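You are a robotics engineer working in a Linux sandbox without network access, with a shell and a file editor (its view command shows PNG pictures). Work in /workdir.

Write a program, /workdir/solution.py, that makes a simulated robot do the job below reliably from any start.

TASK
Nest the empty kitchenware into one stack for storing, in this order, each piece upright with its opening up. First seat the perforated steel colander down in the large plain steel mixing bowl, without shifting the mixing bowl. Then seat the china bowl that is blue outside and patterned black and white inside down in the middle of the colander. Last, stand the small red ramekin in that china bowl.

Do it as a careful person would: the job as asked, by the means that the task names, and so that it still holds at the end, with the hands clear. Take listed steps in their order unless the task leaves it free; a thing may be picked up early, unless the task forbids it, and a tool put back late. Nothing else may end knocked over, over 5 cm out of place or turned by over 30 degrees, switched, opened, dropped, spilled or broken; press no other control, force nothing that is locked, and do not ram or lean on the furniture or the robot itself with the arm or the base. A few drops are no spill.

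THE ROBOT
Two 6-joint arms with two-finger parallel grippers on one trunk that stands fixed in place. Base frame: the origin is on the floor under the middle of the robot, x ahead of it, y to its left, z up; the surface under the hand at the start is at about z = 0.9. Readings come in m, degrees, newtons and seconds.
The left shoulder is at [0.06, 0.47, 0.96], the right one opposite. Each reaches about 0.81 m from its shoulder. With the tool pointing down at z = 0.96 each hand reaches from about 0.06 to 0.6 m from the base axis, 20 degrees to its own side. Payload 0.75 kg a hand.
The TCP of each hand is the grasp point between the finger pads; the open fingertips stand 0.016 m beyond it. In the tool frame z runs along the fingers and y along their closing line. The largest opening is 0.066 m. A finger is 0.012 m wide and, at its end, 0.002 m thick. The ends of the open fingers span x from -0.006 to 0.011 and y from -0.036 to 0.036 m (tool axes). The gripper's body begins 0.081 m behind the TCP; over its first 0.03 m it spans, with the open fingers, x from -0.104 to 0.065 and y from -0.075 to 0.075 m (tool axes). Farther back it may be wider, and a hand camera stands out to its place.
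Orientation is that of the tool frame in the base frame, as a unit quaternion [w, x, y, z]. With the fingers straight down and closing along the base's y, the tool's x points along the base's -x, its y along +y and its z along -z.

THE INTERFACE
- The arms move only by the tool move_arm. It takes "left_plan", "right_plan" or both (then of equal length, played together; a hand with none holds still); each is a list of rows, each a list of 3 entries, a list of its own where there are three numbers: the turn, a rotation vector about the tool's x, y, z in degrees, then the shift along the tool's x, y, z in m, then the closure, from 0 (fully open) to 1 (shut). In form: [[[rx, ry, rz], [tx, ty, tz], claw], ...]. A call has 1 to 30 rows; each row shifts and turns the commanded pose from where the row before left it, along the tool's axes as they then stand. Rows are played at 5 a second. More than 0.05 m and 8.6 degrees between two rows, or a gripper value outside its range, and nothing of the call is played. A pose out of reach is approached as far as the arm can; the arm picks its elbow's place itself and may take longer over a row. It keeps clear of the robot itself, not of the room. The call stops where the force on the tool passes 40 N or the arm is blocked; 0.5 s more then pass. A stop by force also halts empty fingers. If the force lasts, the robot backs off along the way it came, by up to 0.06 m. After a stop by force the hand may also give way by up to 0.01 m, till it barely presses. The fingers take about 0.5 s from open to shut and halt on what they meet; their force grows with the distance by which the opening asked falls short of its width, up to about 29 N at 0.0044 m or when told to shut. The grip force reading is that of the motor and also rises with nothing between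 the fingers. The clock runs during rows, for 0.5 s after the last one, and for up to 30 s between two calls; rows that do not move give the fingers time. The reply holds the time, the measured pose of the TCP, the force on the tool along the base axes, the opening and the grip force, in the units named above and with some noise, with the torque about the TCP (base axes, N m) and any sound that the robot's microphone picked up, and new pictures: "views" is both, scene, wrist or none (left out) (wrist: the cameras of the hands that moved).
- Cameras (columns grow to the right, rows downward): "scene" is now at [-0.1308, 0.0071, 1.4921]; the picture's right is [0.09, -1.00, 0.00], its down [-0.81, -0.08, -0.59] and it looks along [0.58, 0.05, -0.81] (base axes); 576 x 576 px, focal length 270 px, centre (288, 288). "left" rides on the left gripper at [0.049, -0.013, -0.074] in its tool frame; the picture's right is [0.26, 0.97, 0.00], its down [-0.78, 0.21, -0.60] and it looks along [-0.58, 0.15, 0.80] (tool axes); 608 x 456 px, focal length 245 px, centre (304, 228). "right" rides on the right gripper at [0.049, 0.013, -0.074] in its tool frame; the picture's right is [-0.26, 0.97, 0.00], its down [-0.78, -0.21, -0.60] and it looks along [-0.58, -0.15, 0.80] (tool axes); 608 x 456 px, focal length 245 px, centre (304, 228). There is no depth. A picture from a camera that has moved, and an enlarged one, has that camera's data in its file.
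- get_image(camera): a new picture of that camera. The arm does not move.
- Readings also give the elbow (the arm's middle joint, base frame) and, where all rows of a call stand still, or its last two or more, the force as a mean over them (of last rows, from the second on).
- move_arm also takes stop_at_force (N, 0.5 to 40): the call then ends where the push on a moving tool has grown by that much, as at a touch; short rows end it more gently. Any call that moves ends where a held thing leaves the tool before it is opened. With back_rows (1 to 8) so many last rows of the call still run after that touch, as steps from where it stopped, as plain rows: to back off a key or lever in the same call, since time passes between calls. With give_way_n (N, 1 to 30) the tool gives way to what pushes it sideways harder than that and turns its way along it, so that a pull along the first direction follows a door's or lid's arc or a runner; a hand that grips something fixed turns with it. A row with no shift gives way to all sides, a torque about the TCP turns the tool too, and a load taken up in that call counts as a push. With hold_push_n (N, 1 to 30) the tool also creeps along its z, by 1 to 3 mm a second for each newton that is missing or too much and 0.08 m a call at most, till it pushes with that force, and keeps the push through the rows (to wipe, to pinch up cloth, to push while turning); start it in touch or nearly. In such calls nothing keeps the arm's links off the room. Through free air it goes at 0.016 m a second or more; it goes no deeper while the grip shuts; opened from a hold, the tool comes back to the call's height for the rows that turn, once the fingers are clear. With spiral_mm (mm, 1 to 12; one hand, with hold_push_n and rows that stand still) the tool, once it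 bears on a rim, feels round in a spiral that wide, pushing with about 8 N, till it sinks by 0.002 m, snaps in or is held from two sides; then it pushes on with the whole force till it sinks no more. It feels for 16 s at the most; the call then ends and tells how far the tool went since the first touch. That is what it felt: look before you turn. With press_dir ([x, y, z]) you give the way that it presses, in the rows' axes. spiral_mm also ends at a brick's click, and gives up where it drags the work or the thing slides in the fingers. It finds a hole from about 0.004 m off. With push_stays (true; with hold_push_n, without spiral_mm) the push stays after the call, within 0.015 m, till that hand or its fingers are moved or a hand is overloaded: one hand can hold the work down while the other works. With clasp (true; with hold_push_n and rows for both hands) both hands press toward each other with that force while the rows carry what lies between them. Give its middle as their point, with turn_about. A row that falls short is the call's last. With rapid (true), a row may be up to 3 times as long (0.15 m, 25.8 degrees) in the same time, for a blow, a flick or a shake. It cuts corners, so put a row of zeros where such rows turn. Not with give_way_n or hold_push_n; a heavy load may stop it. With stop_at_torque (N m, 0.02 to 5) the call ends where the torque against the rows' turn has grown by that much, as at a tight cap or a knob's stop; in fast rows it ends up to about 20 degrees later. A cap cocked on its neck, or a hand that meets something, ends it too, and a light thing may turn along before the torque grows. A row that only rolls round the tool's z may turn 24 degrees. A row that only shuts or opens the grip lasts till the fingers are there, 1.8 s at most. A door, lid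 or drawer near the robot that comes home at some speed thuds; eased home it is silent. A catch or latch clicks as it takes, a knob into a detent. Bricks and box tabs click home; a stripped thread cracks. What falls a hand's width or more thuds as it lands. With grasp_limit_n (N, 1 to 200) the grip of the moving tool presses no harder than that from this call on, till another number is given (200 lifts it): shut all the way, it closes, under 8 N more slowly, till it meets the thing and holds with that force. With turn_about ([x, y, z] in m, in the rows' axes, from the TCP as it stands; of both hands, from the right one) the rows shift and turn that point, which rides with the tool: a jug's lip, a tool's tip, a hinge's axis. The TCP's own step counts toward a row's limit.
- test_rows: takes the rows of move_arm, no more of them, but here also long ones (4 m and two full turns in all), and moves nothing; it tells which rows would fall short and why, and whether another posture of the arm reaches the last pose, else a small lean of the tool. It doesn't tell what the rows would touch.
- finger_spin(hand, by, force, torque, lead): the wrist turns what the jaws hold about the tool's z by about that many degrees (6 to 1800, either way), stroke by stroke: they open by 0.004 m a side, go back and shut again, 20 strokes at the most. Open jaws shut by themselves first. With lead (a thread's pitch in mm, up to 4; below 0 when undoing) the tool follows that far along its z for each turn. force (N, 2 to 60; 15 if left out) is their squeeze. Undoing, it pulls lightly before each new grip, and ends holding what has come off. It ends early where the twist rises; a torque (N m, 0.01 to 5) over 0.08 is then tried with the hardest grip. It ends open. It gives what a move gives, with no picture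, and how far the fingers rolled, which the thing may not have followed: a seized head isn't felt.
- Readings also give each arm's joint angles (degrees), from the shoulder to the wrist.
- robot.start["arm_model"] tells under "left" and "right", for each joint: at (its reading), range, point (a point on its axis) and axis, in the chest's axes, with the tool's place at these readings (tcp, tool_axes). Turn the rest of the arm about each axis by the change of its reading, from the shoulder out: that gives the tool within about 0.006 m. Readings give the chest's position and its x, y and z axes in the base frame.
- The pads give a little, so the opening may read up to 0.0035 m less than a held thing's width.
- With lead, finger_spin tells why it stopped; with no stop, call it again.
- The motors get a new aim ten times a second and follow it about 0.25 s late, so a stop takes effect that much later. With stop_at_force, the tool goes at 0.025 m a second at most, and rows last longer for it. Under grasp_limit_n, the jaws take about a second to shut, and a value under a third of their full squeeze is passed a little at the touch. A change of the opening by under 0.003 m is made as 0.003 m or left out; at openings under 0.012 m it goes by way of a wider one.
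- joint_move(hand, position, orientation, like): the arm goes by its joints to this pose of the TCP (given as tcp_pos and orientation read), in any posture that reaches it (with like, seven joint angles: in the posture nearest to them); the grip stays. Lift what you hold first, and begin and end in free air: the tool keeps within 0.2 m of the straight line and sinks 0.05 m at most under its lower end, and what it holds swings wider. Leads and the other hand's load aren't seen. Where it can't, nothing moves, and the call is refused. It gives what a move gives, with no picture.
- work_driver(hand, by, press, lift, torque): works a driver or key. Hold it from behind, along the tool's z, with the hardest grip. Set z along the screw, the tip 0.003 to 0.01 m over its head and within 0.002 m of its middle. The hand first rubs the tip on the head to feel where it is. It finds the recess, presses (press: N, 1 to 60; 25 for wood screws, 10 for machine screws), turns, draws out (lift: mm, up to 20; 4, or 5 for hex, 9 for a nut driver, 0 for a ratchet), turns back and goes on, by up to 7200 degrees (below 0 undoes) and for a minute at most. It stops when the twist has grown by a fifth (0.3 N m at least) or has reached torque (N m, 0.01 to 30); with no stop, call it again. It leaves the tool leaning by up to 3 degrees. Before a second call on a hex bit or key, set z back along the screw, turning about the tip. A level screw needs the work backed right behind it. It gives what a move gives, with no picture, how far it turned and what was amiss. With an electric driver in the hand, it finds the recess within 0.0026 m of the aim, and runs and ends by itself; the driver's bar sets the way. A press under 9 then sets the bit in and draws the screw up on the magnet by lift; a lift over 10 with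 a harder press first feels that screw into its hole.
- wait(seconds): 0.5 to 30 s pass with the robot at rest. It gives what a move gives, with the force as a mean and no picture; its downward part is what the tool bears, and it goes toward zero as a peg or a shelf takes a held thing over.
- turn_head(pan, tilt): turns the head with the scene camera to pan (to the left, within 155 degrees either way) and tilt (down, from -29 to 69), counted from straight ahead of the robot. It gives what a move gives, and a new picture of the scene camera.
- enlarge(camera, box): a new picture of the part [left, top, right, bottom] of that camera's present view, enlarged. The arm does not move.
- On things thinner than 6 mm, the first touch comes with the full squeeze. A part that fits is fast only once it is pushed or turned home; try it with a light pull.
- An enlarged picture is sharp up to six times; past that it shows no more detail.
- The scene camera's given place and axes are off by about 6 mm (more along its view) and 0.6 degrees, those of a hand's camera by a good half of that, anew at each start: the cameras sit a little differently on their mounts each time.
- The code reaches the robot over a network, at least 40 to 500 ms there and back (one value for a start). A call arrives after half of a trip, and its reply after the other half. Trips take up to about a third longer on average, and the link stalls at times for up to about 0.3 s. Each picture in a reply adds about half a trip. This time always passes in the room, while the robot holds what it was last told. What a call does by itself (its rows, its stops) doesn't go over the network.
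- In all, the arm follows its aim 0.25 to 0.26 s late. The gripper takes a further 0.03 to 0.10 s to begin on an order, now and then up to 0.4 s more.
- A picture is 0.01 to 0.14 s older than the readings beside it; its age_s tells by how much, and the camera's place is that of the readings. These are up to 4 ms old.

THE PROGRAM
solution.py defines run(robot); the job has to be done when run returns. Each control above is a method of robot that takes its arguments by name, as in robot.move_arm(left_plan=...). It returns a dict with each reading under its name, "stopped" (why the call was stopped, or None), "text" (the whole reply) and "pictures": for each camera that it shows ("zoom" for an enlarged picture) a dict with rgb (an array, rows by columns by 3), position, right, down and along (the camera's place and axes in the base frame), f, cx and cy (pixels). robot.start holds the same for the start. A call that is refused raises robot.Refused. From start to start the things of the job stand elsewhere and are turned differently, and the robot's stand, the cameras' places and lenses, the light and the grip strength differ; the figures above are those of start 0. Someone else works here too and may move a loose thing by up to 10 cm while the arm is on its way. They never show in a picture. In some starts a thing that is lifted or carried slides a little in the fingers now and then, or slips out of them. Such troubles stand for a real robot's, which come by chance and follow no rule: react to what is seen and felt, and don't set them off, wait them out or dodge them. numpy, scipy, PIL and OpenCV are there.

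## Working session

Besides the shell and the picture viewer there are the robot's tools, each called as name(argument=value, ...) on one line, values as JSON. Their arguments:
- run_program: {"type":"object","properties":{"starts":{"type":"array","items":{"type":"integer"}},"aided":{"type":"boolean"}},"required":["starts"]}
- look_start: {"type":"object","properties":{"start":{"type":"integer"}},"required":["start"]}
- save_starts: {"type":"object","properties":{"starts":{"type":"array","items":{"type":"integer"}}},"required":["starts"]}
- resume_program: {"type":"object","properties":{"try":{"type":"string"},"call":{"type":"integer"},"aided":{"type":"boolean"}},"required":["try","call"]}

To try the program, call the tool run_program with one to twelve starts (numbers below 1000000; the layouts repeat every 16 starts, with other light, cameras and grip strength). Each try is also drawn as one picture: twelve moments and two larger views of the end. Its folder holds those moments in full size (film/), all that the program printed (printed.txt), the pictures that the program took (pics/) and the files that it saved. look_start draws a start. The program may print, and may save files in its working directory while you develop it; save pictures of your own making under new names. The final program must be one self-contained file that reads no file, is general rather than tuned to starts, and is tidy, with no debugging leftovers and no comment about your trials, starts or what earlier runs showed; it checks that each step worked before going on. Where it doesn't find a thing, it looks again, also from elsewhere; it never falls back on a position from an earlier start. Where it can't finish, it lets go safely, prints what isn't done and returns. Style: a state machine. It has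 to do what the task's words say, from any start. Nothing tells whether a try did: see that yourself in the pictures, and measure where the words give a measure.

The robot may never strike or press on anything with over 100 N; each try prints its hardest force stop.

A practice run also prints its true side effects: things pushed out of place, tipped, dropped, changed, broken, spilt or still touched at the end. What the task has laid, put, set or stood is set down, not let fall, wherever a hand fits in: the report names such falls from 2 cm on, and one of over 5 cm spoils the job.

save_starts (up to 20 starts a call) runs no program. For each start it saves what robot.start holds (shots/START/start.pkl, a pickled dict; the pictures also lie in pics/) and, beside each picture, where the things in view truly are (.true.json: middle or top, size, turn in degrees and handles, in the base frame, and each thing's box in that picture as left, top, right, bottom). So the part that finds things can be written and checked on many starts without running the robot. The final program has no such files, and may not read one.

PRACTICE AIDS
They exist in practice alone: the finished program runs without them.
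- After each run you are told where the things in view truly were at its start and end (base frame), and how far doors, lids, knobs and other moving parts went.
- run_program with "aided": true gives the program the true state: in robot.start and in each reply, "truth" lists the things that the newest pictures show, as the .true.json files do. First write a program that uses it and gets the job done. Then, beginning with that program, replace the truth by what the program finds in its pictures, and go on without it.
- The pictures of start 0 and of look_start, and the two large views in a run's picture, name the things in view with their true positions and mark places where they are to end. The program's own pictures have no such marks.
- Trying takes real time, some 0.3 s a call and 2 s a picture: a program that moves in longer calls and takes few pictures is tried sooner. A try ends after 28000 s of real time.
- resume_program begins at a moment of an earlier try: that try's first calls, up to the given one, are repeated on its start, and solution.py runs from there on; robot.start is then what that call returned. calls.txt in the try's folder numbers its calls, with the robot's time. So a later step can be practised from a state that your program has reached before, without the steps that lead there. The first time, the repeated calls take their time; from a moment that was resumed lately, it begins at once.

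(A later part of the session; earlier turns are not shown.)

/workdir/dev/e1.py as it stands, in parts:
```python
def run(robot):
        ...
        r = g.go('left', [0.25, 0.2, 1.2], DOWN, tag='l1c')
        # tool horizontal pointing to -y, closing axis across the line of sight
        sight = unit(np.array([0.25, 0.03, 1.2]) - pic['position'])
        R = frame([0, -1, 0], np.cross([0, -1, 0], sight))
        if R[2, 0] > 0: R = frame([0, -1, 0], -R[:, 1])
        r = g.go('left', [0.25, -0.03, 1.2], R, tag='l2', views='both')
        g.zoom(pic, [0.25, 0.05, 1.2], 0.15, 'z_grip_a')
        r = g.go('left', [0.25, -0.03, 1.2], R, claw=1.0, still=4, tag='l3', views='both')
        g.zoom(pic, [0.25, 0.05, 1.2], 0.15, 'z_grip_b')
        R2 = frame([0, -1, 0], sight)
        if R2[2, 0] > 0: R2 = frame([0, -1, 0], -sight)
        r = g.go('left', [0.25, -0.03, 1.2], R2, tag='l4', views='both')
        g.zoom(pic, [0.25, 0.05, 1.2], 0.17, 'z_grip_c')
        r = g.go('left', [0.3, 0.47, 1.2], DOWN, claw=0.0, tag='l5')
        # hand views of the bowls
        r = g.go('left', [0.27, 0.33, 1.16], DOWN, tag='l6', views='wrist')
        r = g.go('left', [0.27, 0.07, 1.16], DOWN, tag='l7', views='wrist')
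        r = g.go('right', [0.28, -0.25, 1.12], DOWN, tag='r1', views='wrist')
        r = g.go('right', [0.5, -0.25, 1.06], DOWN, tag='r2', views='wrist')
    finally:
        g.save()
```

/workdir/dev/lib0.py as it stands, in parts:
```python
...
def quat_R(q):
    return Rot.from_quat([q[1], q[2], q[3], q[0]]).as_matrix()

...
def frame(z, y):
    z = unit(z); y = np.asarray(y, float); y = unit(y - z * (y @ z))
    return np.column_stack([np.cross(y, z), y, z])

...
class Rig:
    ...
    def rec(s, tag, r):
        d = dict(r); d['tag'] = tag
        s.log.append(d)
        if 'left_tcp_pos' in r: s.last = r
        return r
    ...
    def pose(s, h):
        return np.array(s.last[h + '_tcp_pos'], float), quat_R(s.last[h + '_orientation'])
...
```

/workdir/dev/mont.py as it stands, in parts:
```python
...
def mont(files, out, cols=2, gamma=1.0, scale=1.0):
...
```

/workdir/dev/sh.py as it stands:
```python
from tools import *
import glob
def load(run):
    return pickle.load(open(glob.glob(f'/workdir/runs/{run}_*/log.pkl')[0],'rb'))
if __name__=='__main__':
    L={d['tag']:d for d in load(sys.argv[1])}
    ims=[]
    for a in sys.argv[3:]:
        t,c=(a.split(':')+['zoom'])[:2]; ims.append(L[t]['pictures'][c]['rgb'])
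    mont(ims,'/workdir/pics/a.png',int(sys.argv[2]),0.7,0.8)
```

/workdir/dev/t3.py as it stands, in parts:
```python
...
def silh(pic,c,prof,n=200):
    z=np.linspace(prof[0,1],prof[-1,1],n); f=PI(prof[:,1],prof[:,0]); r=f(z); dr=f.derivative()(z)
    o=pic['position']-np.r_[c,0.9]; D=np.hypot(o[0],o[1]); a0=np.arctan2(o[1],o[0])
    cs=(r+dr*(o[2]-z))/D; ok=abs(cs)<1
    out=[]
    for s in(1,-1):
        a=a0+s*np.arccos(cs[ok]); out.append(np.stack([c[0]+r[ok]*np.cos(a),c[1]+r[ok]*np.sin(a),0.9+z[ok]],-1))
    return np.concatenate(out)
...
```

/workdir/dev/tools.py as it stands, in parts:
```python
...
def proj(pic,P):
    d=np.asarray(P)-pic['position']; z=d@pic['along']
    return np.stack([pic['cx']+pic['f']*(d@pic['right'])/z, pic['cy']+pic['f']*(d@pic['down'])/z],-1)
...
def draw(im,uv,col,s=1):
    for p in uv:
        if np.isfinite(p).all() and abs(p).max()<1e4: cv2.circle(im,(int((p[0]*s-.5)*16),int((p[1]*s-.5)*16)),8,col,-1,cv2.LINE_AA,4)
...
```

View /workdir/pics/a.png

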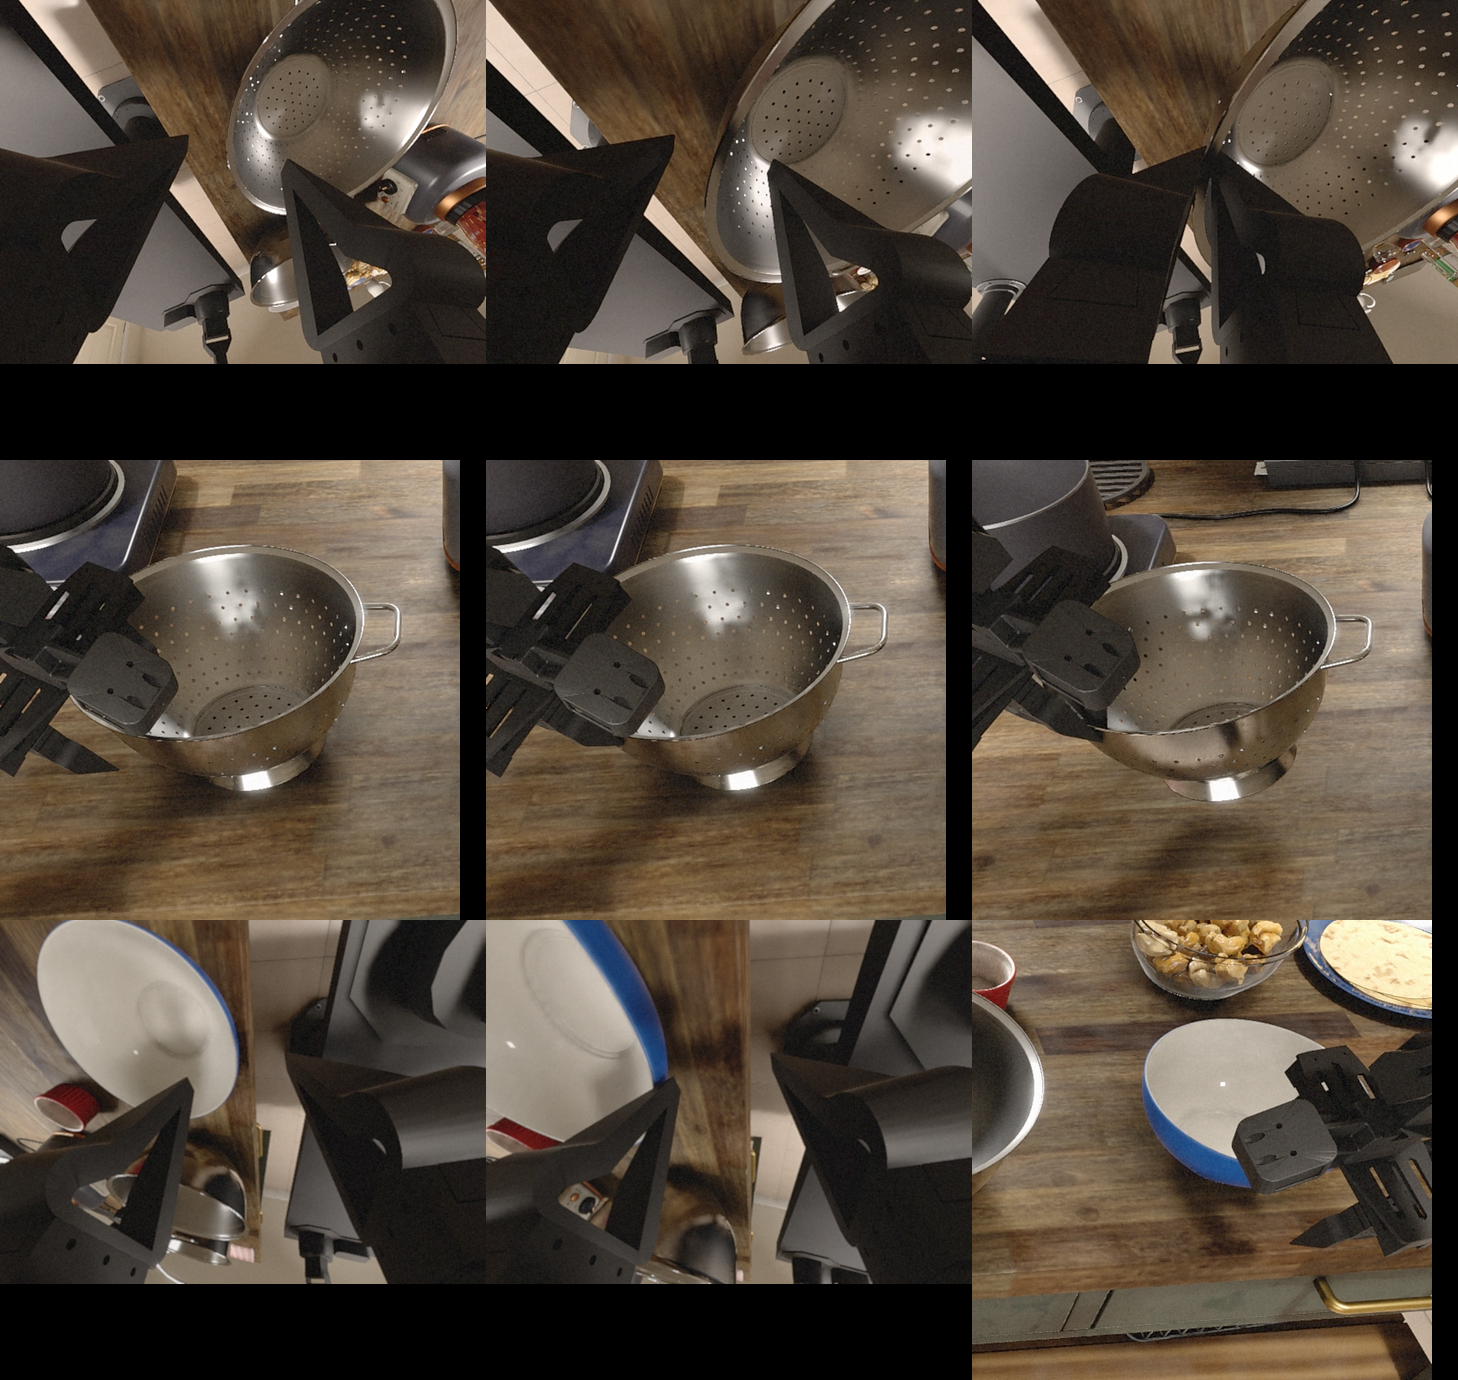

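```bash
cd /workdir/dev; cat > t5.py <<'EOF'
from sh import *
from lib0 import quat_R
L={d['tag']:d for d in load('002')}
ims=[]
for z,m,ax in (('z_grip_b','l3',1),('z_grip_c','l4',0)):
    pic=L[z]['pictures']['zoom']; p=np.array(L[m]['left_tcp_pos']); R=quat_R(L[m]['left_orientation'])
    res=.0003
    A,B=np.meshgrid(np.arange(-.2,.04,res),np.arange(-.13,.11,res))
    uv=proj(pic,p+A[...,None]*R[:,2]+B[...,None]*R[:,ax]).astype(np.float32)-.5
    im=(255*(cv2.remap(pic['rgb'],uv[...,0],uv[...,1],cv2.INTER_CUBIC)/255)**.5).astype(np.uint8)
    for a in np.arange(-.2,.041,.02):
        x=int((a+.2)/res); cv2.putText(im,f'{a*1000:.0f}',(x,12),0,.4,(0,255,0))
        for b in np.arange(-.12,.11,.02):
            y=int((b+.13)/res); cv2.circle(im,(x,y),1,(0,255,0),-1)
            if a<-.19: cv2.putText(im,f'{b*1000:.0f}',(x,y),0,.4,(0,255,0))
    ims.append(im)
mont(ims,'/workdir/pics/a.png',2,1)
EOF
python3 t5.py
```

```text
(no output)
```

View /workdir/pics/a.png

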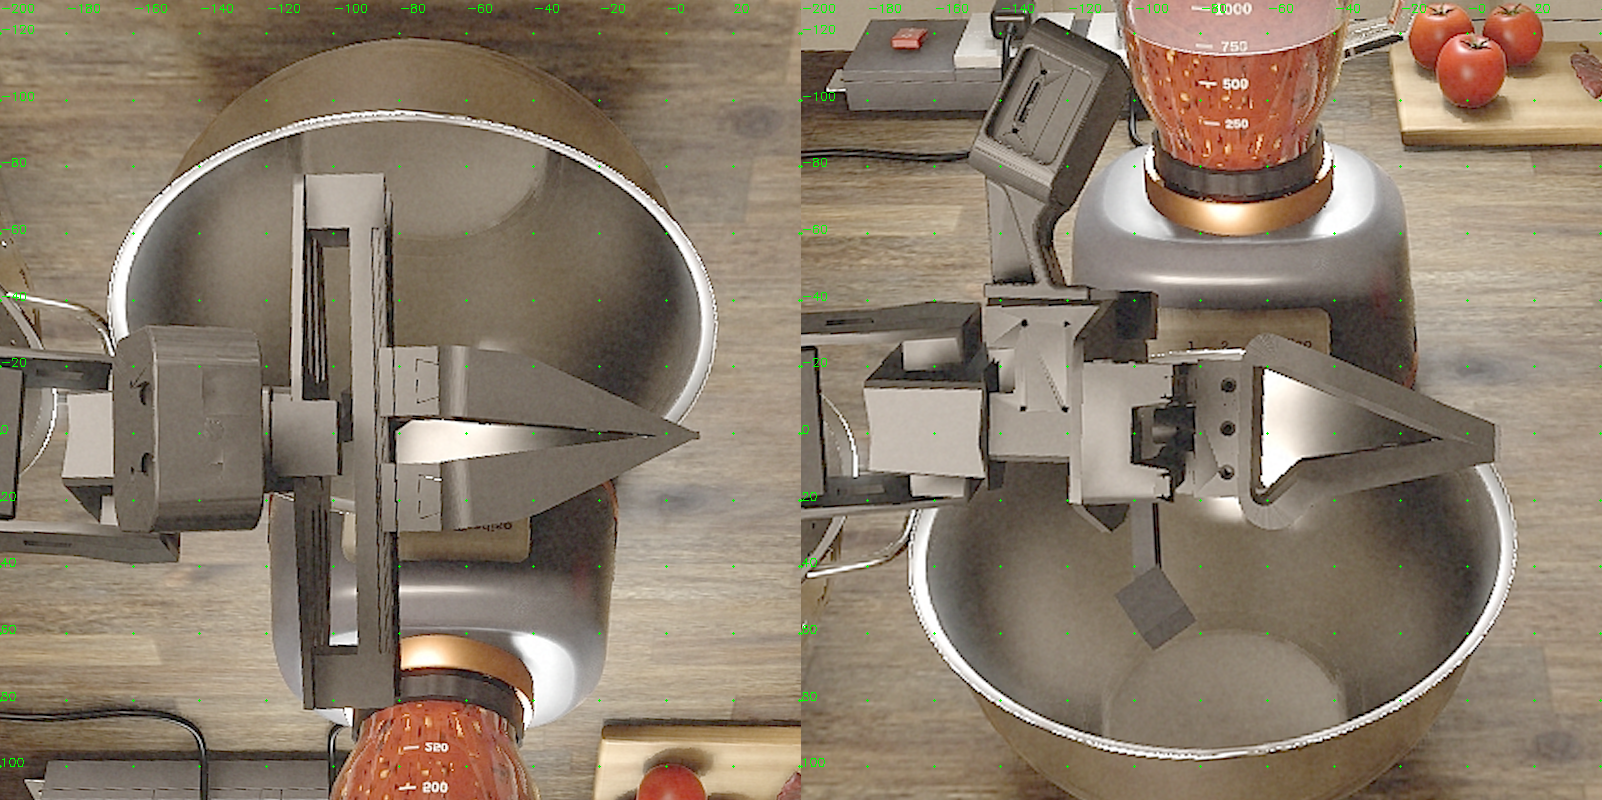

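```bash
cd /workdir/dev; cat > p1_base.py <<'EOF'
"""Nest the colander, the china bowl and the ramekin in the steel mixing bowl.

Every piece is round, so it is found by fitting its rim to a picture, and it is
carried by a pinch on the side of its rim that faces the shoulder.
"""
from collections import namedtuple
from dataclasses import dataclass

import cv2
import numpy as np
from scipy.spatial.transform import Rotation

UP = np.array([0.0, 0.0, 1.0])
COUNTER_Z = 0.9
FULL_GAP = 0.066
TIP = 0.016                     # fingertips beyond the TCP

Rim = namedtuple('Rim', 'centre axis')      # middle of a piece's rim, and its up direction
Pose = namedtuple('Pose', 'p R')            # TCP and tool axes (columns)


@dataclass(frozen=True)
class Ware:
    """A round vessel. Lengths in m; heights count from its foot."""
    name: str
    height: float
    rings: tuple                # (radius, depth under the rim) of the edges that a camera sees
    wall: tuple                 # (radius, height) of the outside, from the middle of the foot to the rim
    colour: str = ''            # of the outside, if it is not steel

    @property
    def radius(self):
        return self.wall[-1][0]

    def radius_at(self, height):
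        radii, heights = np.transpose(self.wall[1:])
        return np.interp(height, heights, radii)


MIXING_BOWL = Ware(
    'mixing bowl', 0.125, ((0.1298, 0.0), (0.1215, 0.004)),
    ((0, 0), (0.047, 0), (0.063, 0.01), (0.085, 0.03), (0.102, 0.055), (0.115, 0.085),
     (0.1225, 0.12), (0.13, 0.125)))
COLANDER = Ware(
    'colander', 0.125, ((0.1203, 0.0), (0.1122, 0.004)),
    ((0, 0), (0.06, 0), (0.056, 0.02), (0.082, 0.04), (0.096, 0.06), (0.107, 0.085),
     (0.113, 0.12), (0.12, 0.125)))
CHINA_BOWL = Ware(
    'china bowl', 0.075, ((0.0925, 0.0),),
    ((0, 0), (0.04, 0), (0.045, 0.006), (0.064, 0.02), (0.079, 0.036), (0.089, 0.055), (0.094, 0.075)),
    colour='blue')
RAMEKIN = Ware(
    'ramekin', 0.046, ((0.043, 0.0),),
    ((0, 0), (0.04, 0), (0.043, 0.005), (0.045, 0.046)),
    colour='red')


# ---------------------------------------------------------------- geometry

def unit(v):
    return v / np.linalg.norm(v, axis=-1, keepdims=True)


def dot(a, b):
    return np.sum(a * b, axis=-1)


def turn(vector):
    return Rotation.from_rotvec(vector).as_matrix()


def degrees_between(a, b):
    return np.degrees(np.arccos(np.clip(dot(a, b), -1, 1)))


def swing(a, b):
    """The least rotation that takes the direction a to b."""
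    across = np.cross(a, b)
    return turn(across / max(np.linalg.norm(across), 1e-9) * np.radians(degrees_between(a, b)))


def heading(angle):
    return np.stack([np.cos(angle), np.sin(angle), 0 * angle], axis=-1)


def plane_axes(axis):
    """Two directions across an axis; the base's x and y for an upright one."""
    first = unit(np.cross([0.0, 1.0, 1e-6], axis))
    return first, np.cross(axis, first)


def spokes(axis, angles):
    """Directions across one axis or many, at these angles round it."""
    first, second = plane_axes(axis)
    return np.cos(angles)[:, None] * first[..., None, :] + np.sin(angles)[:, None] * second[..., None, :]


def round_angles(count):
    return np.arange(count) * 2 * np.pi / count
EOF
cat > p2_vision.py <<'EOF'


# ---------------------------------------------------------------- pictures

def sample(image, pixels):
    """Values of an image at any array of pixel places; zero outside it."""
    flat = np.clip(np.nan_to_num(pixels), -9, 9999).astype(np.float32).reshape(-1, 2)
    count = len(flat)
    flat = np.pad(flat, ((0, -count % 512), (0, 0))).reshape(-1, 512, 2)
    values = cv2.remap(image, flat, None, cv2.INTER_LINEAR).reshape((-1,) + image.shape[2:])
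    return values[:count].reshape(pixels.shape[:-1] + image.shape[2:])


class View:
    """A picture with its camera, its thinned edges and the part of it that the robot leaves free."""

    def __init__(self, picture):
        self.rgb = np.asarray(picture['rgb'], np.float32)
        self.eye = np.array(picture['position'], float)
        self.axes = np.array([picture[key] for key in ('right', 'down', 'along')], float)
        self.focal = float(picture['f'])
        self.middle = np.array([picture['cx'], picture['cy']], float) - 0.5
        self.free = np.ones(self.rgb.shape[:2], np.float32)
        self.fields = {}

    def depth(self, points):
        return np.maximum((points - self.eye) @ self.axes[2], 1e-3)

    def pixel(self, points):
        return (points - self.eye) @ self.axes[:2].T * (self.focal / self.depth(points))[..., None] + self.middle

    def hide(self, points, margin):
        """Leave out what lies behind the convex body with these corners."""
        points = points[self.depth(points) > 0.004]
        if len(points) > 2:
            hull = cv2.convexHull(np.clip(self.pixel(points), -9999, 9999).astype(np.int32))
            cv2.fillConvexPoly(self.free, hull, 0)
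            cv2.polylines(self.free, [hull], True, 0, 2 * margin)
            self.fields = {}

    def edges(self, blur):
        """Thin edges, as their strength times the cosine and sine of twice their normal's angle."""
        if not self.fields:
            image = cv2.GaussianBlur(np.log(self.rgb + 14), (0, 0), 1.0)
            gx = cv2.Sobel(image, cv2.CV_32F, 1, 0, scale=1 / 8)
            gy = cv2.Sobel(image, cv2.CV_32F, 0, 1, scale=1 / 8)
            field = cv2.GaussianBlur(np.dstack([dot(gx, gx) - dot(gy, gy), 2 * dot(gx, gy)]), (0, 0), 0.8)
            power = np.linalg.norm(field, axis=-1)
            angle = np.arctan2(field[..., 1], field[..., 0]) / 2
            step = np.dstack([np.cos(angle), np.sin(angle)])
            grid = np.dstack(np.meshgrid(np.arange(power.shape[1]), np.arange(power.shape[0])))
            crest = (power >= sample(power, grid + step)) & (power > sample(power, grid - step))
            floor = max(0.045 ** 2, 6 * np.median(power))
            self.fields[0] = (field * (crest * self.free / (power + floor))[..., None]).astype(np.float32)
        if blur not in self.fields:
            self.fields[blur] = cv2.GaussianBlur(self.fields[0], (0, 0), blur) * (blur * np.sqrt(2 * np.pi))
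        return self.fields[blur]

    def colours(self, points):
        """The colours at these points, and whether each is in free view."""
        pixels = self.pixel(points)
        return sample(self.rgb, pixels), sample(self.free, pixels) > 0.5


class Outline:
    """The edges that a piece would show in a view, for many poses of it at once."""

    def __init__(self, view, ware, centres, axes, count):
        self.view = view
        radial = spokes(axes, round_angles(count))
        axes, centres = axes[:, None], centres[:, None]
        self.points = np.concatenate([centres + r * radial - depth * axes for r, depth in ware.rings], 1)
        radial = np.tile(radial, (1, len(ware.rings), 1))
        sight = unit(self.points - view.eye)
        self.normals = unit(np.cross(np.cross(axes, radial), sight))
        across = self.normals @ view.axes[:2].T
        self.metres = np.linalg.norm(across, axis=-1) * view.depth(self.points) / view.focal
        self.across = unit(across)
        self.pixels = view.pixel(self.points)
        self.seen = sample(view.free, self.pixels) > 0.5
        flange_shows = dot(0.45 * radial - 0.89 * axes, sight) > 0.4
        self.seen[:, count:] &= flange_shows[:, count:]
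        self.share = self.seen[:, :count].mean(1)

    def response(self, blur, offsets):
        """How much edge of the right direction lies so many pixels beside each point."""
        field = sample(self.view.edges(blur), self.pixels[:, :, None] + offsets[:, None] * self.across[:, :, None])
        x, y = self.across[..., :1], self.across[..., 1:]
        return np.clip(field[..., 0] * (x * x - y * y) + field[..., 1] * 2 * x * y, 0, None) * self.seen[..., None]

    def support(self, blur):
        """The share of the outline in view that lies on edges."""
        hits = np.minimum(self.response(blur, np.zeros(1))[..., 0], 0.8) / 0.8
        return hits.sum(1) / np.maximum(self.seen.sum(1), 0.3 * self.seen.shape[1])


Fit = namedtuple('Fit', 'rim support share')


def fit_rim(view, ware, guess, shift, tilt, starts=120):
    """The pose that lays a piece's rim best on the edges of a view.

    shift (m, one value or one for each base axis) and tilt (degrees) tell how far off the guess may be.
    """
    spread = np.r_[np.broadcast_to(shift, 3), [np.radians(tilt)] * 2]
    first, second = plane_axes(guess.axis)
    state = np.random.default_rng(0).normal(size=(starts, 5)) * spread
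    state[0] = 0
    offsets = np.arange(-3.0, 4.0)

    def poses():
        return guess.centre + state[:, :3], unit(guess.axis + state[:, 3:4] * first + state[:, 4:] * second)

    for blur, rounds, count, keep in ((6, 3, 48, 0.7), (3, 4, 48, 0.4), (1.6, 5, 96, 0.3), (1.0, 5, 180, 0)):
        for _ in range(rounds):
            centres, axes = poses()
            outline = Outline(view, ware, centres, axes, count)
            pull = outline.response(blur, offsets * blur) ** 2 * np.exp(-offsets ** 2 / 6)
            total = pull.sum(-1) + 1e-9
            miss = pull @ offsets / total * blur * outline.metres
            weight = np.minimum(total, 1) / (blur * outline.metres) ** 2 * 24 / count
            lever = outline.points - centres[:, None]
            rise = dot(outline.normals, axes[:, None])
            slopes = np.dstack([outline.normals, -rise * (lever @ first), -rise * (lever @ second)])
            weighted = (slopes * weight[..., None]).transpose(0, 2, 1)
            state = state + np.linalg.solve(weighted @ slopes + np.diag(spread ** -2),
                                            weighted @ miss[..., None] - (state / spread ** 2)[..., None])[..., 0]
        outline = Outline(view, ware, *poses(), count)
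        support = outline.support(max(blur * 0.7, 1.0))
        order = np.argsort(0.004 * np.sum((state / spread) ** 2, 1) - support)[:max(1, int(keep * len(state)))]
        state = state[order]
    centres, axes = poses()
    return Fit(Rim(centres[0], axes[0]), support[order[0]], outline.share[order[0]])
EOF
cat > t6.py <<'EOF'
from sh import *
import time
exec(open('p1_base.py').read()+open('p2_vision.py').read())
W={'colander':COLANDER,'steel mixing bowl':MIXING_BOWL,'serving bowl':CHINA_BOWL,'ramekin':RAMEKIN}
def over(v,w,f):
    im=(255*(v.rgb/255)**.7).astype(np.uint8).copy()
    o=Outline(v,w,f.rim.centre[None],f.rim.axis[None],90)
    draw(im,o.pixels[0][o.seen[0]]+.5,(0,255,0)); return im
if __name__=='__main__':
  ims=[]
  for run,items in (('002',[('z_col','zoom','colander'),('z_mix','zoom','steel mixing bowl'),('z_china','zoom','serving bowl'),('z_ram','zoom','ramekin'),('l6','left','colander'),('l7','left','steel mixing bowl'),('r1','right','serving bowl'),('r2','right','ramekin')]),
   ('003',[('z_'+n,'zoom',n) for n in W]),('004',[('left_pre','left','colander'),('left_at','left','colander'),('left_at_z','zoom','colander'),('left_lift_z','zoom','colander'),('right_pre','right','serving bowl'),('right_at_z','zoom','serving bowl')])):
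    L={d['tag']:d for d in load(run)}
    for tag,cam,n in items:
        t=[x for x in L[tag]['truth'] if x['name']==n][0]; w=W[n]
        c=np.array(t['centre'])+[0,0,w.height/2]
        v=View(L[tag]['pictures'][cam]); t0=time.time()
        f=fit_rim(v,w,Rim(c,UP),.012,4)
        print(run,tag,((f.rim.centre-c)*1000).round(1),np.degrees(f.rim.axis[:2]).round(1),round(f.support,2),round(f.share,2),round(time.time()-t0,2))
        ims.append(over(v,w,f))
  mont([ims[i] for i in (0,1,4,5,12,13,14,15,16)],'/workdir/pics/a.png',3,1,.8)
EOF
python3 t6.py
```

```text
002 z_col [-7.6 13.4 15.2] [-0.1 -1. ] 0.49 1.0 0.18
002 z_mix [-13.1  11.9  15.7] [ 0.2 -1.1] 0.52 1.0 0.13
002 z_china [-8.6 13.6  7.4] [-0.2 -1.3] 0.92 1.0 0.1
002 z_ram [ 4.6 10.  -2.1] [-0.8 -1.1] 0.87 1.0 0.1
002 l6 [ 0.2 -2.7 -6.5] [-0.9  0.4] 0.6 1.0 0.11
002 l7 [-2.4 -3.1 -5.2] [-0.4  0. ] 0.62 1.0 0.1
002 r1 [-11.1  -9.1   2.5] [-0.2  0.6] 0.83 1.0 0.08
002 r2 [-4.1 -8.8  0.8] [-0.1  0. ] 0.88 1.0 0.08
003 z_colander [-8.1  5.1  2. ] [ 0.  -0.5] 0.71 1.0 0.12
003 z_steel mixing bowl [-10.1   4.7   3.2] [ 0.1 -0.6] 0.76 1.0 0.13
003 z_serving bowl [-6.2  6.1  0.4] [-0.  -0.3] 0.98 1.0 0.09
003 z_ramekin [-11.6   9.2   3.3] [ 0.8 -0.2] 0.94 1.0 0.1
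004 left_pre [ -3.9   3.4 -10.1] [2.7 0.1] 0.54 0.82 0.12
004 left_at [ -2.2  -0.2 -11.4] [2.1 0.7] 0.41 0.59 0.11
004 left_at_z [ 6.7 -3.2 -3.2] [-0. -0.] 0.51 1.0 0.11
004 left_lift_z [ 8.9 -3.7 -4.2] [ 2.  -1.2] 0.52 1.0 0.11
004 right_pre [ 6.2 -3.2  4.9] [-2.2  1.5] 0.81 0.94 0.08
004 right_at_z [-4.5 -1.7  5.5] [-0.3  0.4] 0.65 1.0 0.08
```

View /workdir/pics/a.png

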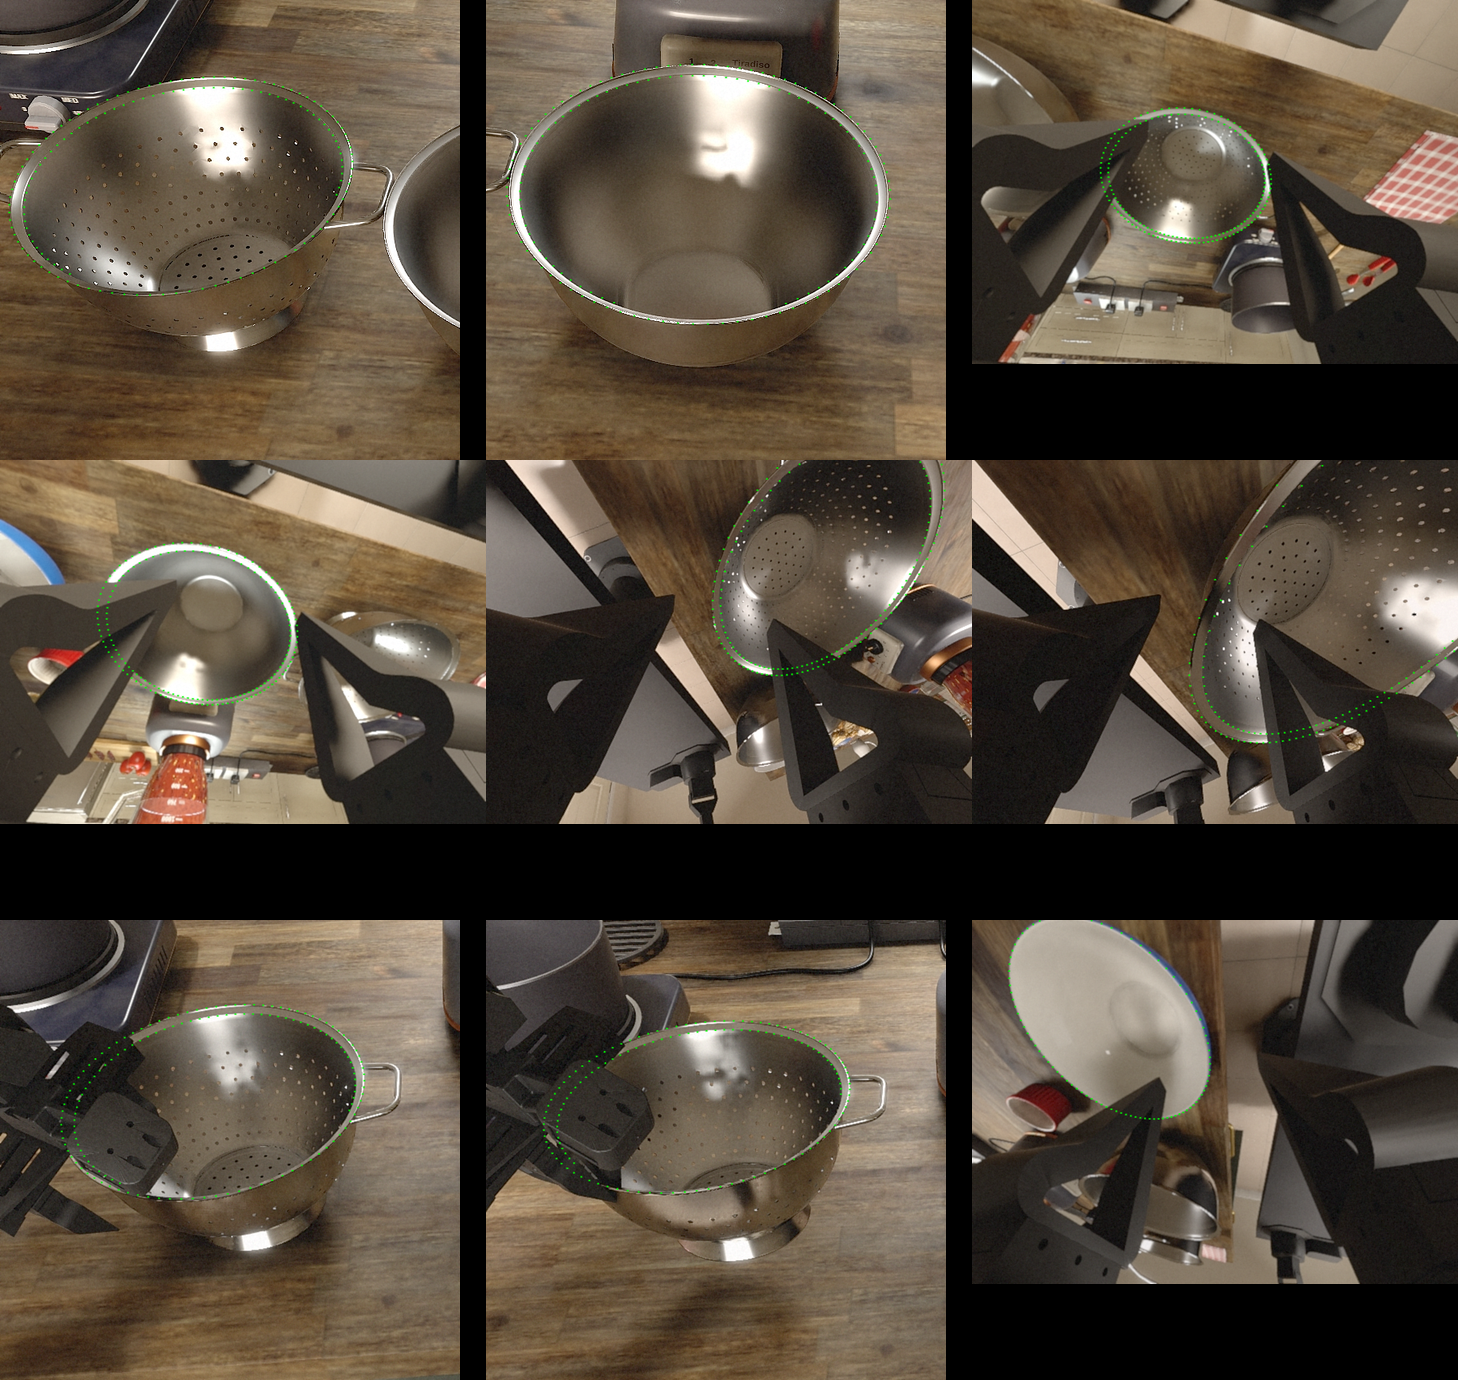

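```bash
cd /workdir/dev; cat > p1_base.py <<'EOF'
"""Nest the colander, the china bowl and the ramekin in the steel mixing bowl.

Every piece is round, so it is found by fitting its rim to a picture, and it is
carried by a pinch on the side of its rim that faces the shoulder.
"""
from collections import namedtuple
from dataclasses import dataclass
from itertools import combinations, product

import cv2
import numpy as np
from scipy.spatial.transform import Rotation

UP = np.array([0.0, 0.0, 1.0])
COUNTER_Z = 0.9
WORK_AREA = ((0.17, 0.86), (-0.66, 0.62))       # x and y limits of the search
FULL_GAP = 0.066
TIP = 0.016                     # fingertips beyond the TCP

Rim = namedtuple('Rim', 'centre axis')      # middle of a piece's rim, and its up direction
Pose = namedtuple('Pose', 'p R')            # place, and axes as columns


@dataclass(frozen=True)
class Ware:
    """A round vessel. Lengths in m, heights from its foot, angles in degrees."""
    name: str
    rings: tuple                # (radius, depth under the rim) of the edges that a camera sees
    wall: tuple                 # (radius, height) of the outside, from the foot to the rim
    hollow: tuple               # the same for the inside
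    seat: float = 0.0           # height of its foot over the foot of the piece that takes it
    pinch_depth: float = 0.0    # of the fingertips under the rim
    pinch_lean: float = 0.0     # of the fingers from the piece's axis
    thickness: float = 0.0      # of the wall
    colour: str = ''            # of the outside, if it is not steel
    handle: tuple = ()          # (outward, sideways) along the wire of one of two handles

    @property
    def radius(self):
        return self.wall[-1][0]

    @property
    def height(self):
        return self.wall[-1][1]

    @property
    def extent(self):
        return max([self.radius] + [np.hypot(*corner) for corner in self.handle])

    def radius_at(self, height):
        radii, heights = np.transpose(self.wall)
        return np.interp(height, heights, radii)


MIXING_BOWL = Ware(
    'mixing bowl', rings=((0.1298, 0.0), (0.1215, 0.004)),
    wall=((0.047, 0), (0.063, 0.01), (0.085, 0.03), (0.102, 0.055), (0.115, 0.085), (0.1225, 0.12), (0.13, 0.125)),
    hollow=((0.045, 0.002), (0.06, 0.007), (0.083, 0.03), (0.1, 0.055), (0.113, 0.085), (0.121, 0.121), (0.128, 0.125)))
COLANDER = Ware(
    'colander', rings=((0.1203, 0.0), (0.1122, 0.004)),
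    wall=((0.06, 0), (0.056, 0.02), (0.082, 0.04), (0.096, 0.06), (0.107, 0.085), (0.113, 0.12), (0.12, 0.125)),
    hollow=((0.05, 0.025), (0.079, 0.04), (0.094, 0.06), (0.105, 0.085), (0.111, 0.121), (0.118, 0.125)),
    seat=0.007, pinch_depth=0.028, pinch_lean=14, thickness=0.002,
    handle=((0.12, -0.032), (0.142, -0.026), (0.147, -0.019), (0.147, 0.019), (0.142, 0.026), (0.12, 0.032)))
CHINA_BOWL = Ware(
    'china bowl', rings=((0.0925, 0.0),),
    wall=((0.04, 0), (0.045, 0.006), (0.064, 0.02), (0.079, 0.036), (0.089, 0.055), (0.094, 0.075)),
    hollow=((0.04, 0.008), (0.058, 0.02), (0.074, 0.036), (0.085, 0.055), (0.091, 0.075)),
    seat=0.025, pinch_depth=0.026, pinch_lean=16, thickness=0.004, colour='blue')
RAMEKIN = Ware(
    'ramekin', rings=((0.043, 0.0),),
    wall=((0.04, 0), (0.043, 0.005), (0.045, 0.046)),
    hollow=((0.036, 0.005), (0.041, 0.046)),
    seat=0.008, pinch_depth=0.02, pinch_lean=4, thickness=0.005, colour='red')
ORDER = (MIXING_BOWL, COLANDER, CHINA_BOWL, RAMEKIN)


# ---------------------------------------------------------------- geometry

def unit(v):
    return v / np.maximum(np.linalg.norm(v, axis=-1, keepdims=True), 1e-12)


def dot(a, b):
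    return np.sum(a * b, axis=-1)


def level_distance(a, b):
    return np.linalg.norm((a - b)[..., :2], axis=-1)


def turn(vector):
    return Rotation.from_rotvec(vector).as_matrix()


def turn_vector(matrix):
    return Rotation.from_matrix(matrix).as_rotvec()


def degrees_between(a, b):
    return np.degrees(np.arccos(np.clip(dot(a, b), -1, 1)))


def swing(a, b):
    """The least rotation that takes the direction a to b."""
    return turn(unit(np.cross(a, b)) * np.radians(degrees_between(a, b)))


def wrapped(angle):
    return (angle + np.pi) % (2 * np.pi) - np.pi


def bearing(vector):
    return np.arctan2(vector[1], vector[0])


def heading(angle):
    return np.array([np.cos(angle), np.sin(angle), 0.0])


def round_angles(count):
    return np.arange(count) * 2 * np.pi / count


def plane_axes(axis):
    """Two directions across an axis; the base's x and y for an upright one."""
    first = unit(np.cross([0.0, 1.0, 1e-6], axis))
    return first, np.cross(axis, first)


def spokes(axis, angles):
    """Directions across one axis or many, at these angles round it."""
    first, second = plane_axes(axis)
    return np.cos(angles)[:, None] * first[..., None, :] + np.sin(angles)[:, None] * second[..., None, :]


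def placed(pose, points):
    return pose.p + points @ pose.R.T


def chained(outer, inner):
    return Pose(placed(outer, inner.p), outer.R @ inner.R)


def inverse(pose):
    return Pose(-pose.R.T @ pose.p, pose.R.T)


def rim_of(frame):
    return Rim(frame.p, frame.R[:, 2])


def rim_frame(rim, outward):
    """The frame at the middle of a rim, with z along its axis and x toward the pinch."""
    x = unit(outward - rim.axis * (outward @ rim.axis))
    return Pose(rim.centre, np.column_stack([x, np.cross(rim.axis, x), rim.axis]))


def tipped_frame(centre, side, tip):
    """A rim frame whose pinched side lies at this bearing and is raised by tip degrees."""
    return Pose(centre, turn(side * UP) @ turn([0, -np.radians(tip), 0]))


def foot_of(ware, rim):
    return rim.centre - ware.height * rim.axis
EOF
cat > p2_vision.py <<'EOF'


# ---------------------------------------------------------------- pictures

def sample(image, pixels):
    """Values of an image at any array of pixel places; zero outside it."""
    flat = np.clip(np.nan_to_num(pixels), -9, 9999).astype(np.float32).reshape(-1, 2)
    count = len(flat)
    flat = np.pad(flat, ((0, -count % 512), (0, 0))).reshape(-1, 512, 2)
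    values = cv2.remap(image, flat, None, cv2.INTER_LINEAR).reshape((-1,) + image.shape[2:])
    return values[:count].reshape(pixels.shape[:-1] + image.shape[2:])


class View:
    """A picture with its camera, its thinned edges and the part of it that nothing known hides."""

    def __init__(self, picture, askew=np.eye(3)):
        self.rgb = np.asarray(picture['rgb'], np.float32)
        self.eye = np.array(picture['position'], float)
        self.axes = askew @ np.array([picture[key] for key in ('right', 'down', 'along')], float)
        self.focal = float(picture['f'])
        self.middle = np.array([picture['cx'], picture['cy']], float) - 0.5
        self.free = np.ones(self.rgb.shape[:2], np.float32)
        self.fields = {}

    def depth(self, points):
        return np.maximum((points - self.eye) @ self.axes[2], 1e-3)

    def pixel(self, points):
        return (points - self.eye) @ self.axes[:2].T * (self.focal / self.depth(points))[..., None] + self.middle

    def at_height(self, point, z):
        """Where the line of sight through a point meets a height."""
        return self.eye + (point - self.eye) * (z - self.eye[2]) / (point[2] - self.eye[2])

    def hide(self, points, margin):
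        """Leave out what lies behind the convex body with these corners, and so many pixels round it."""
        points = points[self.depth(points) > 0.004]
        if len(points) > 2:
            hull = cv2.convexHull(np.clip(self.pixel(points), -9999, 9999).astype(np.int32))
            cv2.fillConvexPoly(self.free, hull, 0)
            cv2.polylines(self.free, [hull], True, 0, max(1, int(2 * margin)))
            self.fields = {}

    def edges(self, blur):
        """Thin edges, as their strength times the cosine and sine of twice their normal's angle."""
        if not self.fields:
            image = cv2.GaussianBlur(np.log(self.rgb + 14), (0, 0), 1.0)
            gx = cv2.Sobel(image, cv2.CV_32F, 1, 0, scale=1 / 8)
            gy = cv2.Sobel(image, cv2.CV_32F, 0, 1, scale=1 / 8)
            field = cv2.GaussianBlur(np.dstack([dot(gx, gx) - dot(gy, gy), 2 * dot(gx, gy)]), (0, 0), 0.8)
            power = np.linalg.norm(field, axis=-1)
            angle = np.arctan2(field[..., 1], field[..., 0]) / 2
            step = np.dstack([np.cos(angle), np.sin(angle)])
            grid = np.dstack(np.meshgrid(np.arange(power.shape[1]), np.arange(power.shape[0])))
            crest = (power >= sample(power, grid + step)) & (power > sample(power, grid - step))
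            floor = max(0.045 ** 2, 6 * np.median(power))
            self.fields[0] = (field * (crest * self.free / (power + floor))[..., None]).astype(np.float32)
        if blur not in self.fields:
            self.fields[blur] = cv2.GaussianBlur(self.fields[0], (0, 0), blur) * float(blur * np.sqrt(2 * np.pi))
        return self.fields[blur]

    def share_of(self, colour, points):
        """For each row of points, the share of those in free view that have this colour."""
        pixels = self.pixel(points)
        red, green, blue = np.moveaxis(sample(self.rgb, pixels) + 3, -1, 0)
        if colour == 'blue':
            hit = (blue > 1.5 * red) & (blue > 1.15 * green)
        elif colour == 'red':
            hit = (red > 2.3 * green) & (red > 2.0 * blue)
        else:
            hit = (blue > 0.6 * red) & (blue < 1.3 * red) & (green > 25)
        seen = sample(self.free, pixels) > 0.5
        return (hit & seen).sum(-1) / np.maximum(seen.sum(-1), 0.3 * seen.shape[-1])


class Outline:
    """Rows of points with the direction of an edge through each, as a view would show them."""

    def __init__(self, view, points, tangents):
        self.view, self.points = view, points
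        self.normals = unit(np.cross(tangents, points - view.eye))
        across = self.normals @ view.axes[:2].T
        self.metres = np.linalg.norm(across, axis=-1) * view.depth(points) / view.focal
        self.across = unit(across)
        self.pixels = view.pixel(points)
        self.seen = sample(view.free, self.pixels) > 0.5

    @classmethod
    def of_rims(cls, view, ware, centres, axes, count):
        """The rim edges of a piece, one row for each pose."""
        radial = spokes(axes, round_angles(count))
        axes, centres = axes[:, None], centres[:, None]
        points = np.concatenate([centres + r * radial - depth * axes for r, depth in ware.rings], 1)
        radial = np.tile(radial, (1, len(ware.rings), 1))
        outline = cls(view, points, np.cross(axes, radial))
        flange_shows = dot(0.45 * radial - 0.89 * axes, unit(points - view.eye)) > 0.4
        outline.seen[:, count:] &= flange_shows[:, count:]
        return outline

    def response(self, blur, offsets):
        """How much edge of the right direction lies so many pixels beside each point."""
        field = sample(self.view.edges(blur), self.pixels[:, :, None] + offsets[:, None] * self.across[:, :, None])
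        x, y = self.across[..., :1], self.across[..., 1:]
        return np.clip(field[..., 0] * (x * x - y * y) + field[..., 1] * 2 * x * y, 0, None) * self.seen[..., None]

    def support(self, blur):
        """For each row, the share of it in view that lies on edges."""
        hits = np.minimum(self.response(blur, np.zeros(1))[..., 0], 0.8) / 0.8
        return hits.sum(1) / np.maximum(self.seen.sum(1), 0.3 * self.seen.shape[1])


Fit = namedtuple('Fit', 'rim support')


def fit_rim(view, ware, guess, shift, tilt, starts=150):
    """The pose that lays a piece's rim best on the edges of a view.

    shift (m) and tilt (degrees) tell how far off the guess may be.
    """
    spread = np.array([shift] * 3 + [np.radians(tilt)] * 2)
    first, second = plane_axes(guess.axis)
    state = np.random.default_rng(0).normal(size=(starts, 5)) * spread
    state[0] = 0
    offsets = np.arange(-3.0, 4.0)

    def poses():
        return guess.centre + state[:, :3], unit(guess.axis + state[:, 3:4] * first + state[:, 4:] * second)

    for blur, rounds, count, keep in ((6, 3, 48, 0.7), (3, 4, 48, 0.4), (1.6, 5, 96, 0.3), (1.0, 5, 180, 0)):
        for _ in range(rounds):
            centres, axes = poses()
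            outline = Outline.of_rims(view, ware, centres, axes, count)
            pull = outline.response(blur, offsets * blur) ** 2 * np.exp(-offsets ** 2 / 6)
            total = pull.sum(-1) + 1e-9
            miss = pull @ offsets / total * blur * outline.metres
            weight = np.minimum(total, 1) / (blur * outline.metres + 1e-6) ** 2 * 24 / count
            lever = outline.points - centres[:, None]
            rise = dot(outline.normals, axes[:, None])
            slopes = np.dstack([outline.normals, -rise * (lever @ first), -rise * (lever @ second)])
            weighted = (slopes * weight[..., None]).transpose(0, 2, 1)
            state = state + np.linalg.solve(weighted @ slopes + np.diag(spread ** -2),
                                            weighted @ miss[..., None] - (state / spread ** 2)[..., None])[..., 0]
        support = Outline.of_rims(view, ware, *poses(), count).support(max(blur * 0.7, 1.2))
        order = np.argsort(0.004 * np.sum((state / spread) ** 2, 1) - support)[:max(1, int(keep * len(state)))]
        state = state[order]
    centres, axes = poses()
    return Fit(Rim(centres[0], axes[0]), support[order[0]])


def colour_match(view, ware, centres, axis=UP):
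    """How well places in a view show a piece's coloured wall (facing the camera) and its white inside."""
    toward = unit(np.cross(axis, np.cross(view.eye - centres, axis)))[:, None]
    angles = np.linspace(-1.1, 1.1, 9)[:, None]
    near = np.cos(angles) * toward + np.sin(angles) * np.cross(axis, toward)
    outside = [centres[:, None] + ware.radius_at(ware.height - depth) * near - depth * axis for depth in (0.012, 0.022)]
    inside = [centres[:, None] - part * ware.radius * near for part in (0.6, 0.8)]
    return view.share_of(ware.colour, np.concatenate(outside, 1)) * view.share_of('white', np.concatenate(inside, 1))


def likely_places(view, ware, z, area, count):
    """The places in an area where a view is most like an upright piece with its rim at the height z."""
    step = 0.005
    xs, ys = (np.arange(low, high, step) for low, high in area)
    centres = np.stack(np.meshgrid(xs, ys, [z], indexing='ij'), -1).reshape(-1, 3)
    blur = float(np.clip(np.round(0.003 * view.focal / np.median(view.depth(centres)), 1), 1.2, 6))
    score = np.concatenate([Outline.of_rims(view, ware, part, UP[None], 40).support(blur)
                            for part in np.array_split(centres, 1 + len(centres) // 4000)])
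    if ware.colour:
        score = score * (0.3 + colour_match(view, ware, centres))
    places = []
    for _ in range(count):
        places.append(centres[score.argmax()])
        score[level_distance(centres, places[-1]) < 0.6 * ware.radius] = -1
    return places


def find_handles(view, ware, rim):
    """The bearing of a piece's pair of handles, and how well they show there."""
    corners = np.array(ware.handle)
    along = np.concatenate([np.linspace(a, b, 6, endpoint=False) for a, b in zip(corners, corners[1:])])
    wire = np.concatenate([along[2:], -along[2:]])
    runs = np.tile(unit(np.gradient(along, axis=0))[2:], (2, 1))
    angles = np.radians(np.arange(0.0, 180.0, 1.5))
    outward, sideways = spokes(rim.axis, angles)[:, None], spokes(rim.axis, angles + np.pi / 2)[:, None]
    outline = Outline(view, rim.centre - 0.005 * rim.axis + wire[:, :1] * outward + wire[:, 1:] * sideways,
                      runs[:, :1] * outward + runs[:, 1:] * sideways)
    score = outline.support(3.0)
    return angles[score.argmax()], score.max() - np.median(score)
EOF
cat > t7.py <<'EOF'
from sh import *
import time
exec(open('p1_base.py').read()+open('p2_vision.py').read())
W={'colander':COLANDER,'steel mixing bowl':MIXING_BOWL,'serving bowl':CHINA_BOWL,'ramekin':RAMEKIN}
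for i in range(20):
    s=pickle.load(open(f'/workdir/shots/{i}/start.pkl','rb'))
    T={t['name']:t for t in json.load(open(f'/workdir/shots/{i}/pics/000_scene.true.json'))['things']}
    v=View(s['pictures']['scene']); out=[]; t0=time.time()
    for n,w in W.items():
        c=np.array(T[n]['centre'])+[0,0,w.height/2]
        P=likely_places(v,w,c[2],WORK_AREA,6)
        d=[level_distance(p,c) for p in P]; k=int(np.argmin(d))
        out.append(f'{n[:5]} rank {k} d {d[k]*1000:4.0f}')
    print(i,' | '.join(out),round(time.time()-t0,1))
EOF
python3 t7.py
```

```text
0 colan rank 0 d   32 | steel rank 0 d   15 | servi rank 0 d   14 | ramek rank 0 d   14 1.9
1 colan rank 0 d   11 | steel rank 0 d    3 | servi rank 0 d    7 | ramek rank 0 d    6 1.8
2 colan rank 0 d    5 | steel rank 0 d    5 | servi rank 0 d    2 | ramek rank 0 d   14 1.8
3 colan rank 1 d   21 | steel rank 0 d    5 | servi rank 0 d    8 | ramek rank 1 d   15 1.9
4 colan rank 1 d   21 | steel rank 0 d   16 | servi rank 0 d   13 | ramek rank 0 d   24 1.8
5 colan rank 0 d    5 | steel rank 0 d   11 | servi rank 0 d   12 | ramek rank 0 d   17 1.8
6 colan rank 1 d    7 | steel rank 0 d    5 | servi rank 0 d    3 | ramek rank 0 d    9 1.8
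7 colan rank 0 d    5 | steel rank 0 d    5 | servi rank 0 d    7 | ramek rank 0 d   13 1.8
8 colan rank 0 d   10 | steel rank 0 d   15 | servi rank 0 d   17 | ramek rank 0 d   23 1.8
9 colan rank 0 d   10 | steel rank 0 d    7 | servi rank 0 d    7 | ramek rank 0 d   11 1.7
10 colan rank 0 d    7 | steel rank 0 d    4 | servi rank 0 d    3 | ramek rank 0 d    8 1.8
11 colan rank 0 d    0 | steel rank 0 d    5 | servi rank 0 d   10 | ramek rank 0 d    9 1.8
12 colan rank 1 d    5 | steel rank 0 d    5 | servi rank 0 d   10 | ramek rank 0 d   14 1.7
13 colan rank 0 d   21 | steel rank 0 d   14 | servi rank 0 d   14 | ramek rank 0 d   18 1.8
14 colan rank 0 d    7 | steel rank 0 d    7 | servi rank 0 d    6 | ramek rank 0 d   10 1.8
15 colan rank 0 d   11 | steel rank 0 d   18 | servi rank 0 d   24 | ramek rank 0 d   26 1.8
16 colan rank 0 d    7 | steel rank 0 d    5 | servi rank 0 d   12 | ramek rank 0 d   14 1.8
17 colan rank 1 d   16 | steel rank 0 d   15 | servi rank 0 d   16 | ramek rank 4 d   16 1.9
18 colan rank 0 d    7 | steel rank 0 d    5 | servi rank 0 d    3 | ramek rank 0 d    6 1.8
19 colan rank 0 d    5 | steel rank 0 d    8 | servi rank 0 d    6 | ramek rank 0 d    6 1.8
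```

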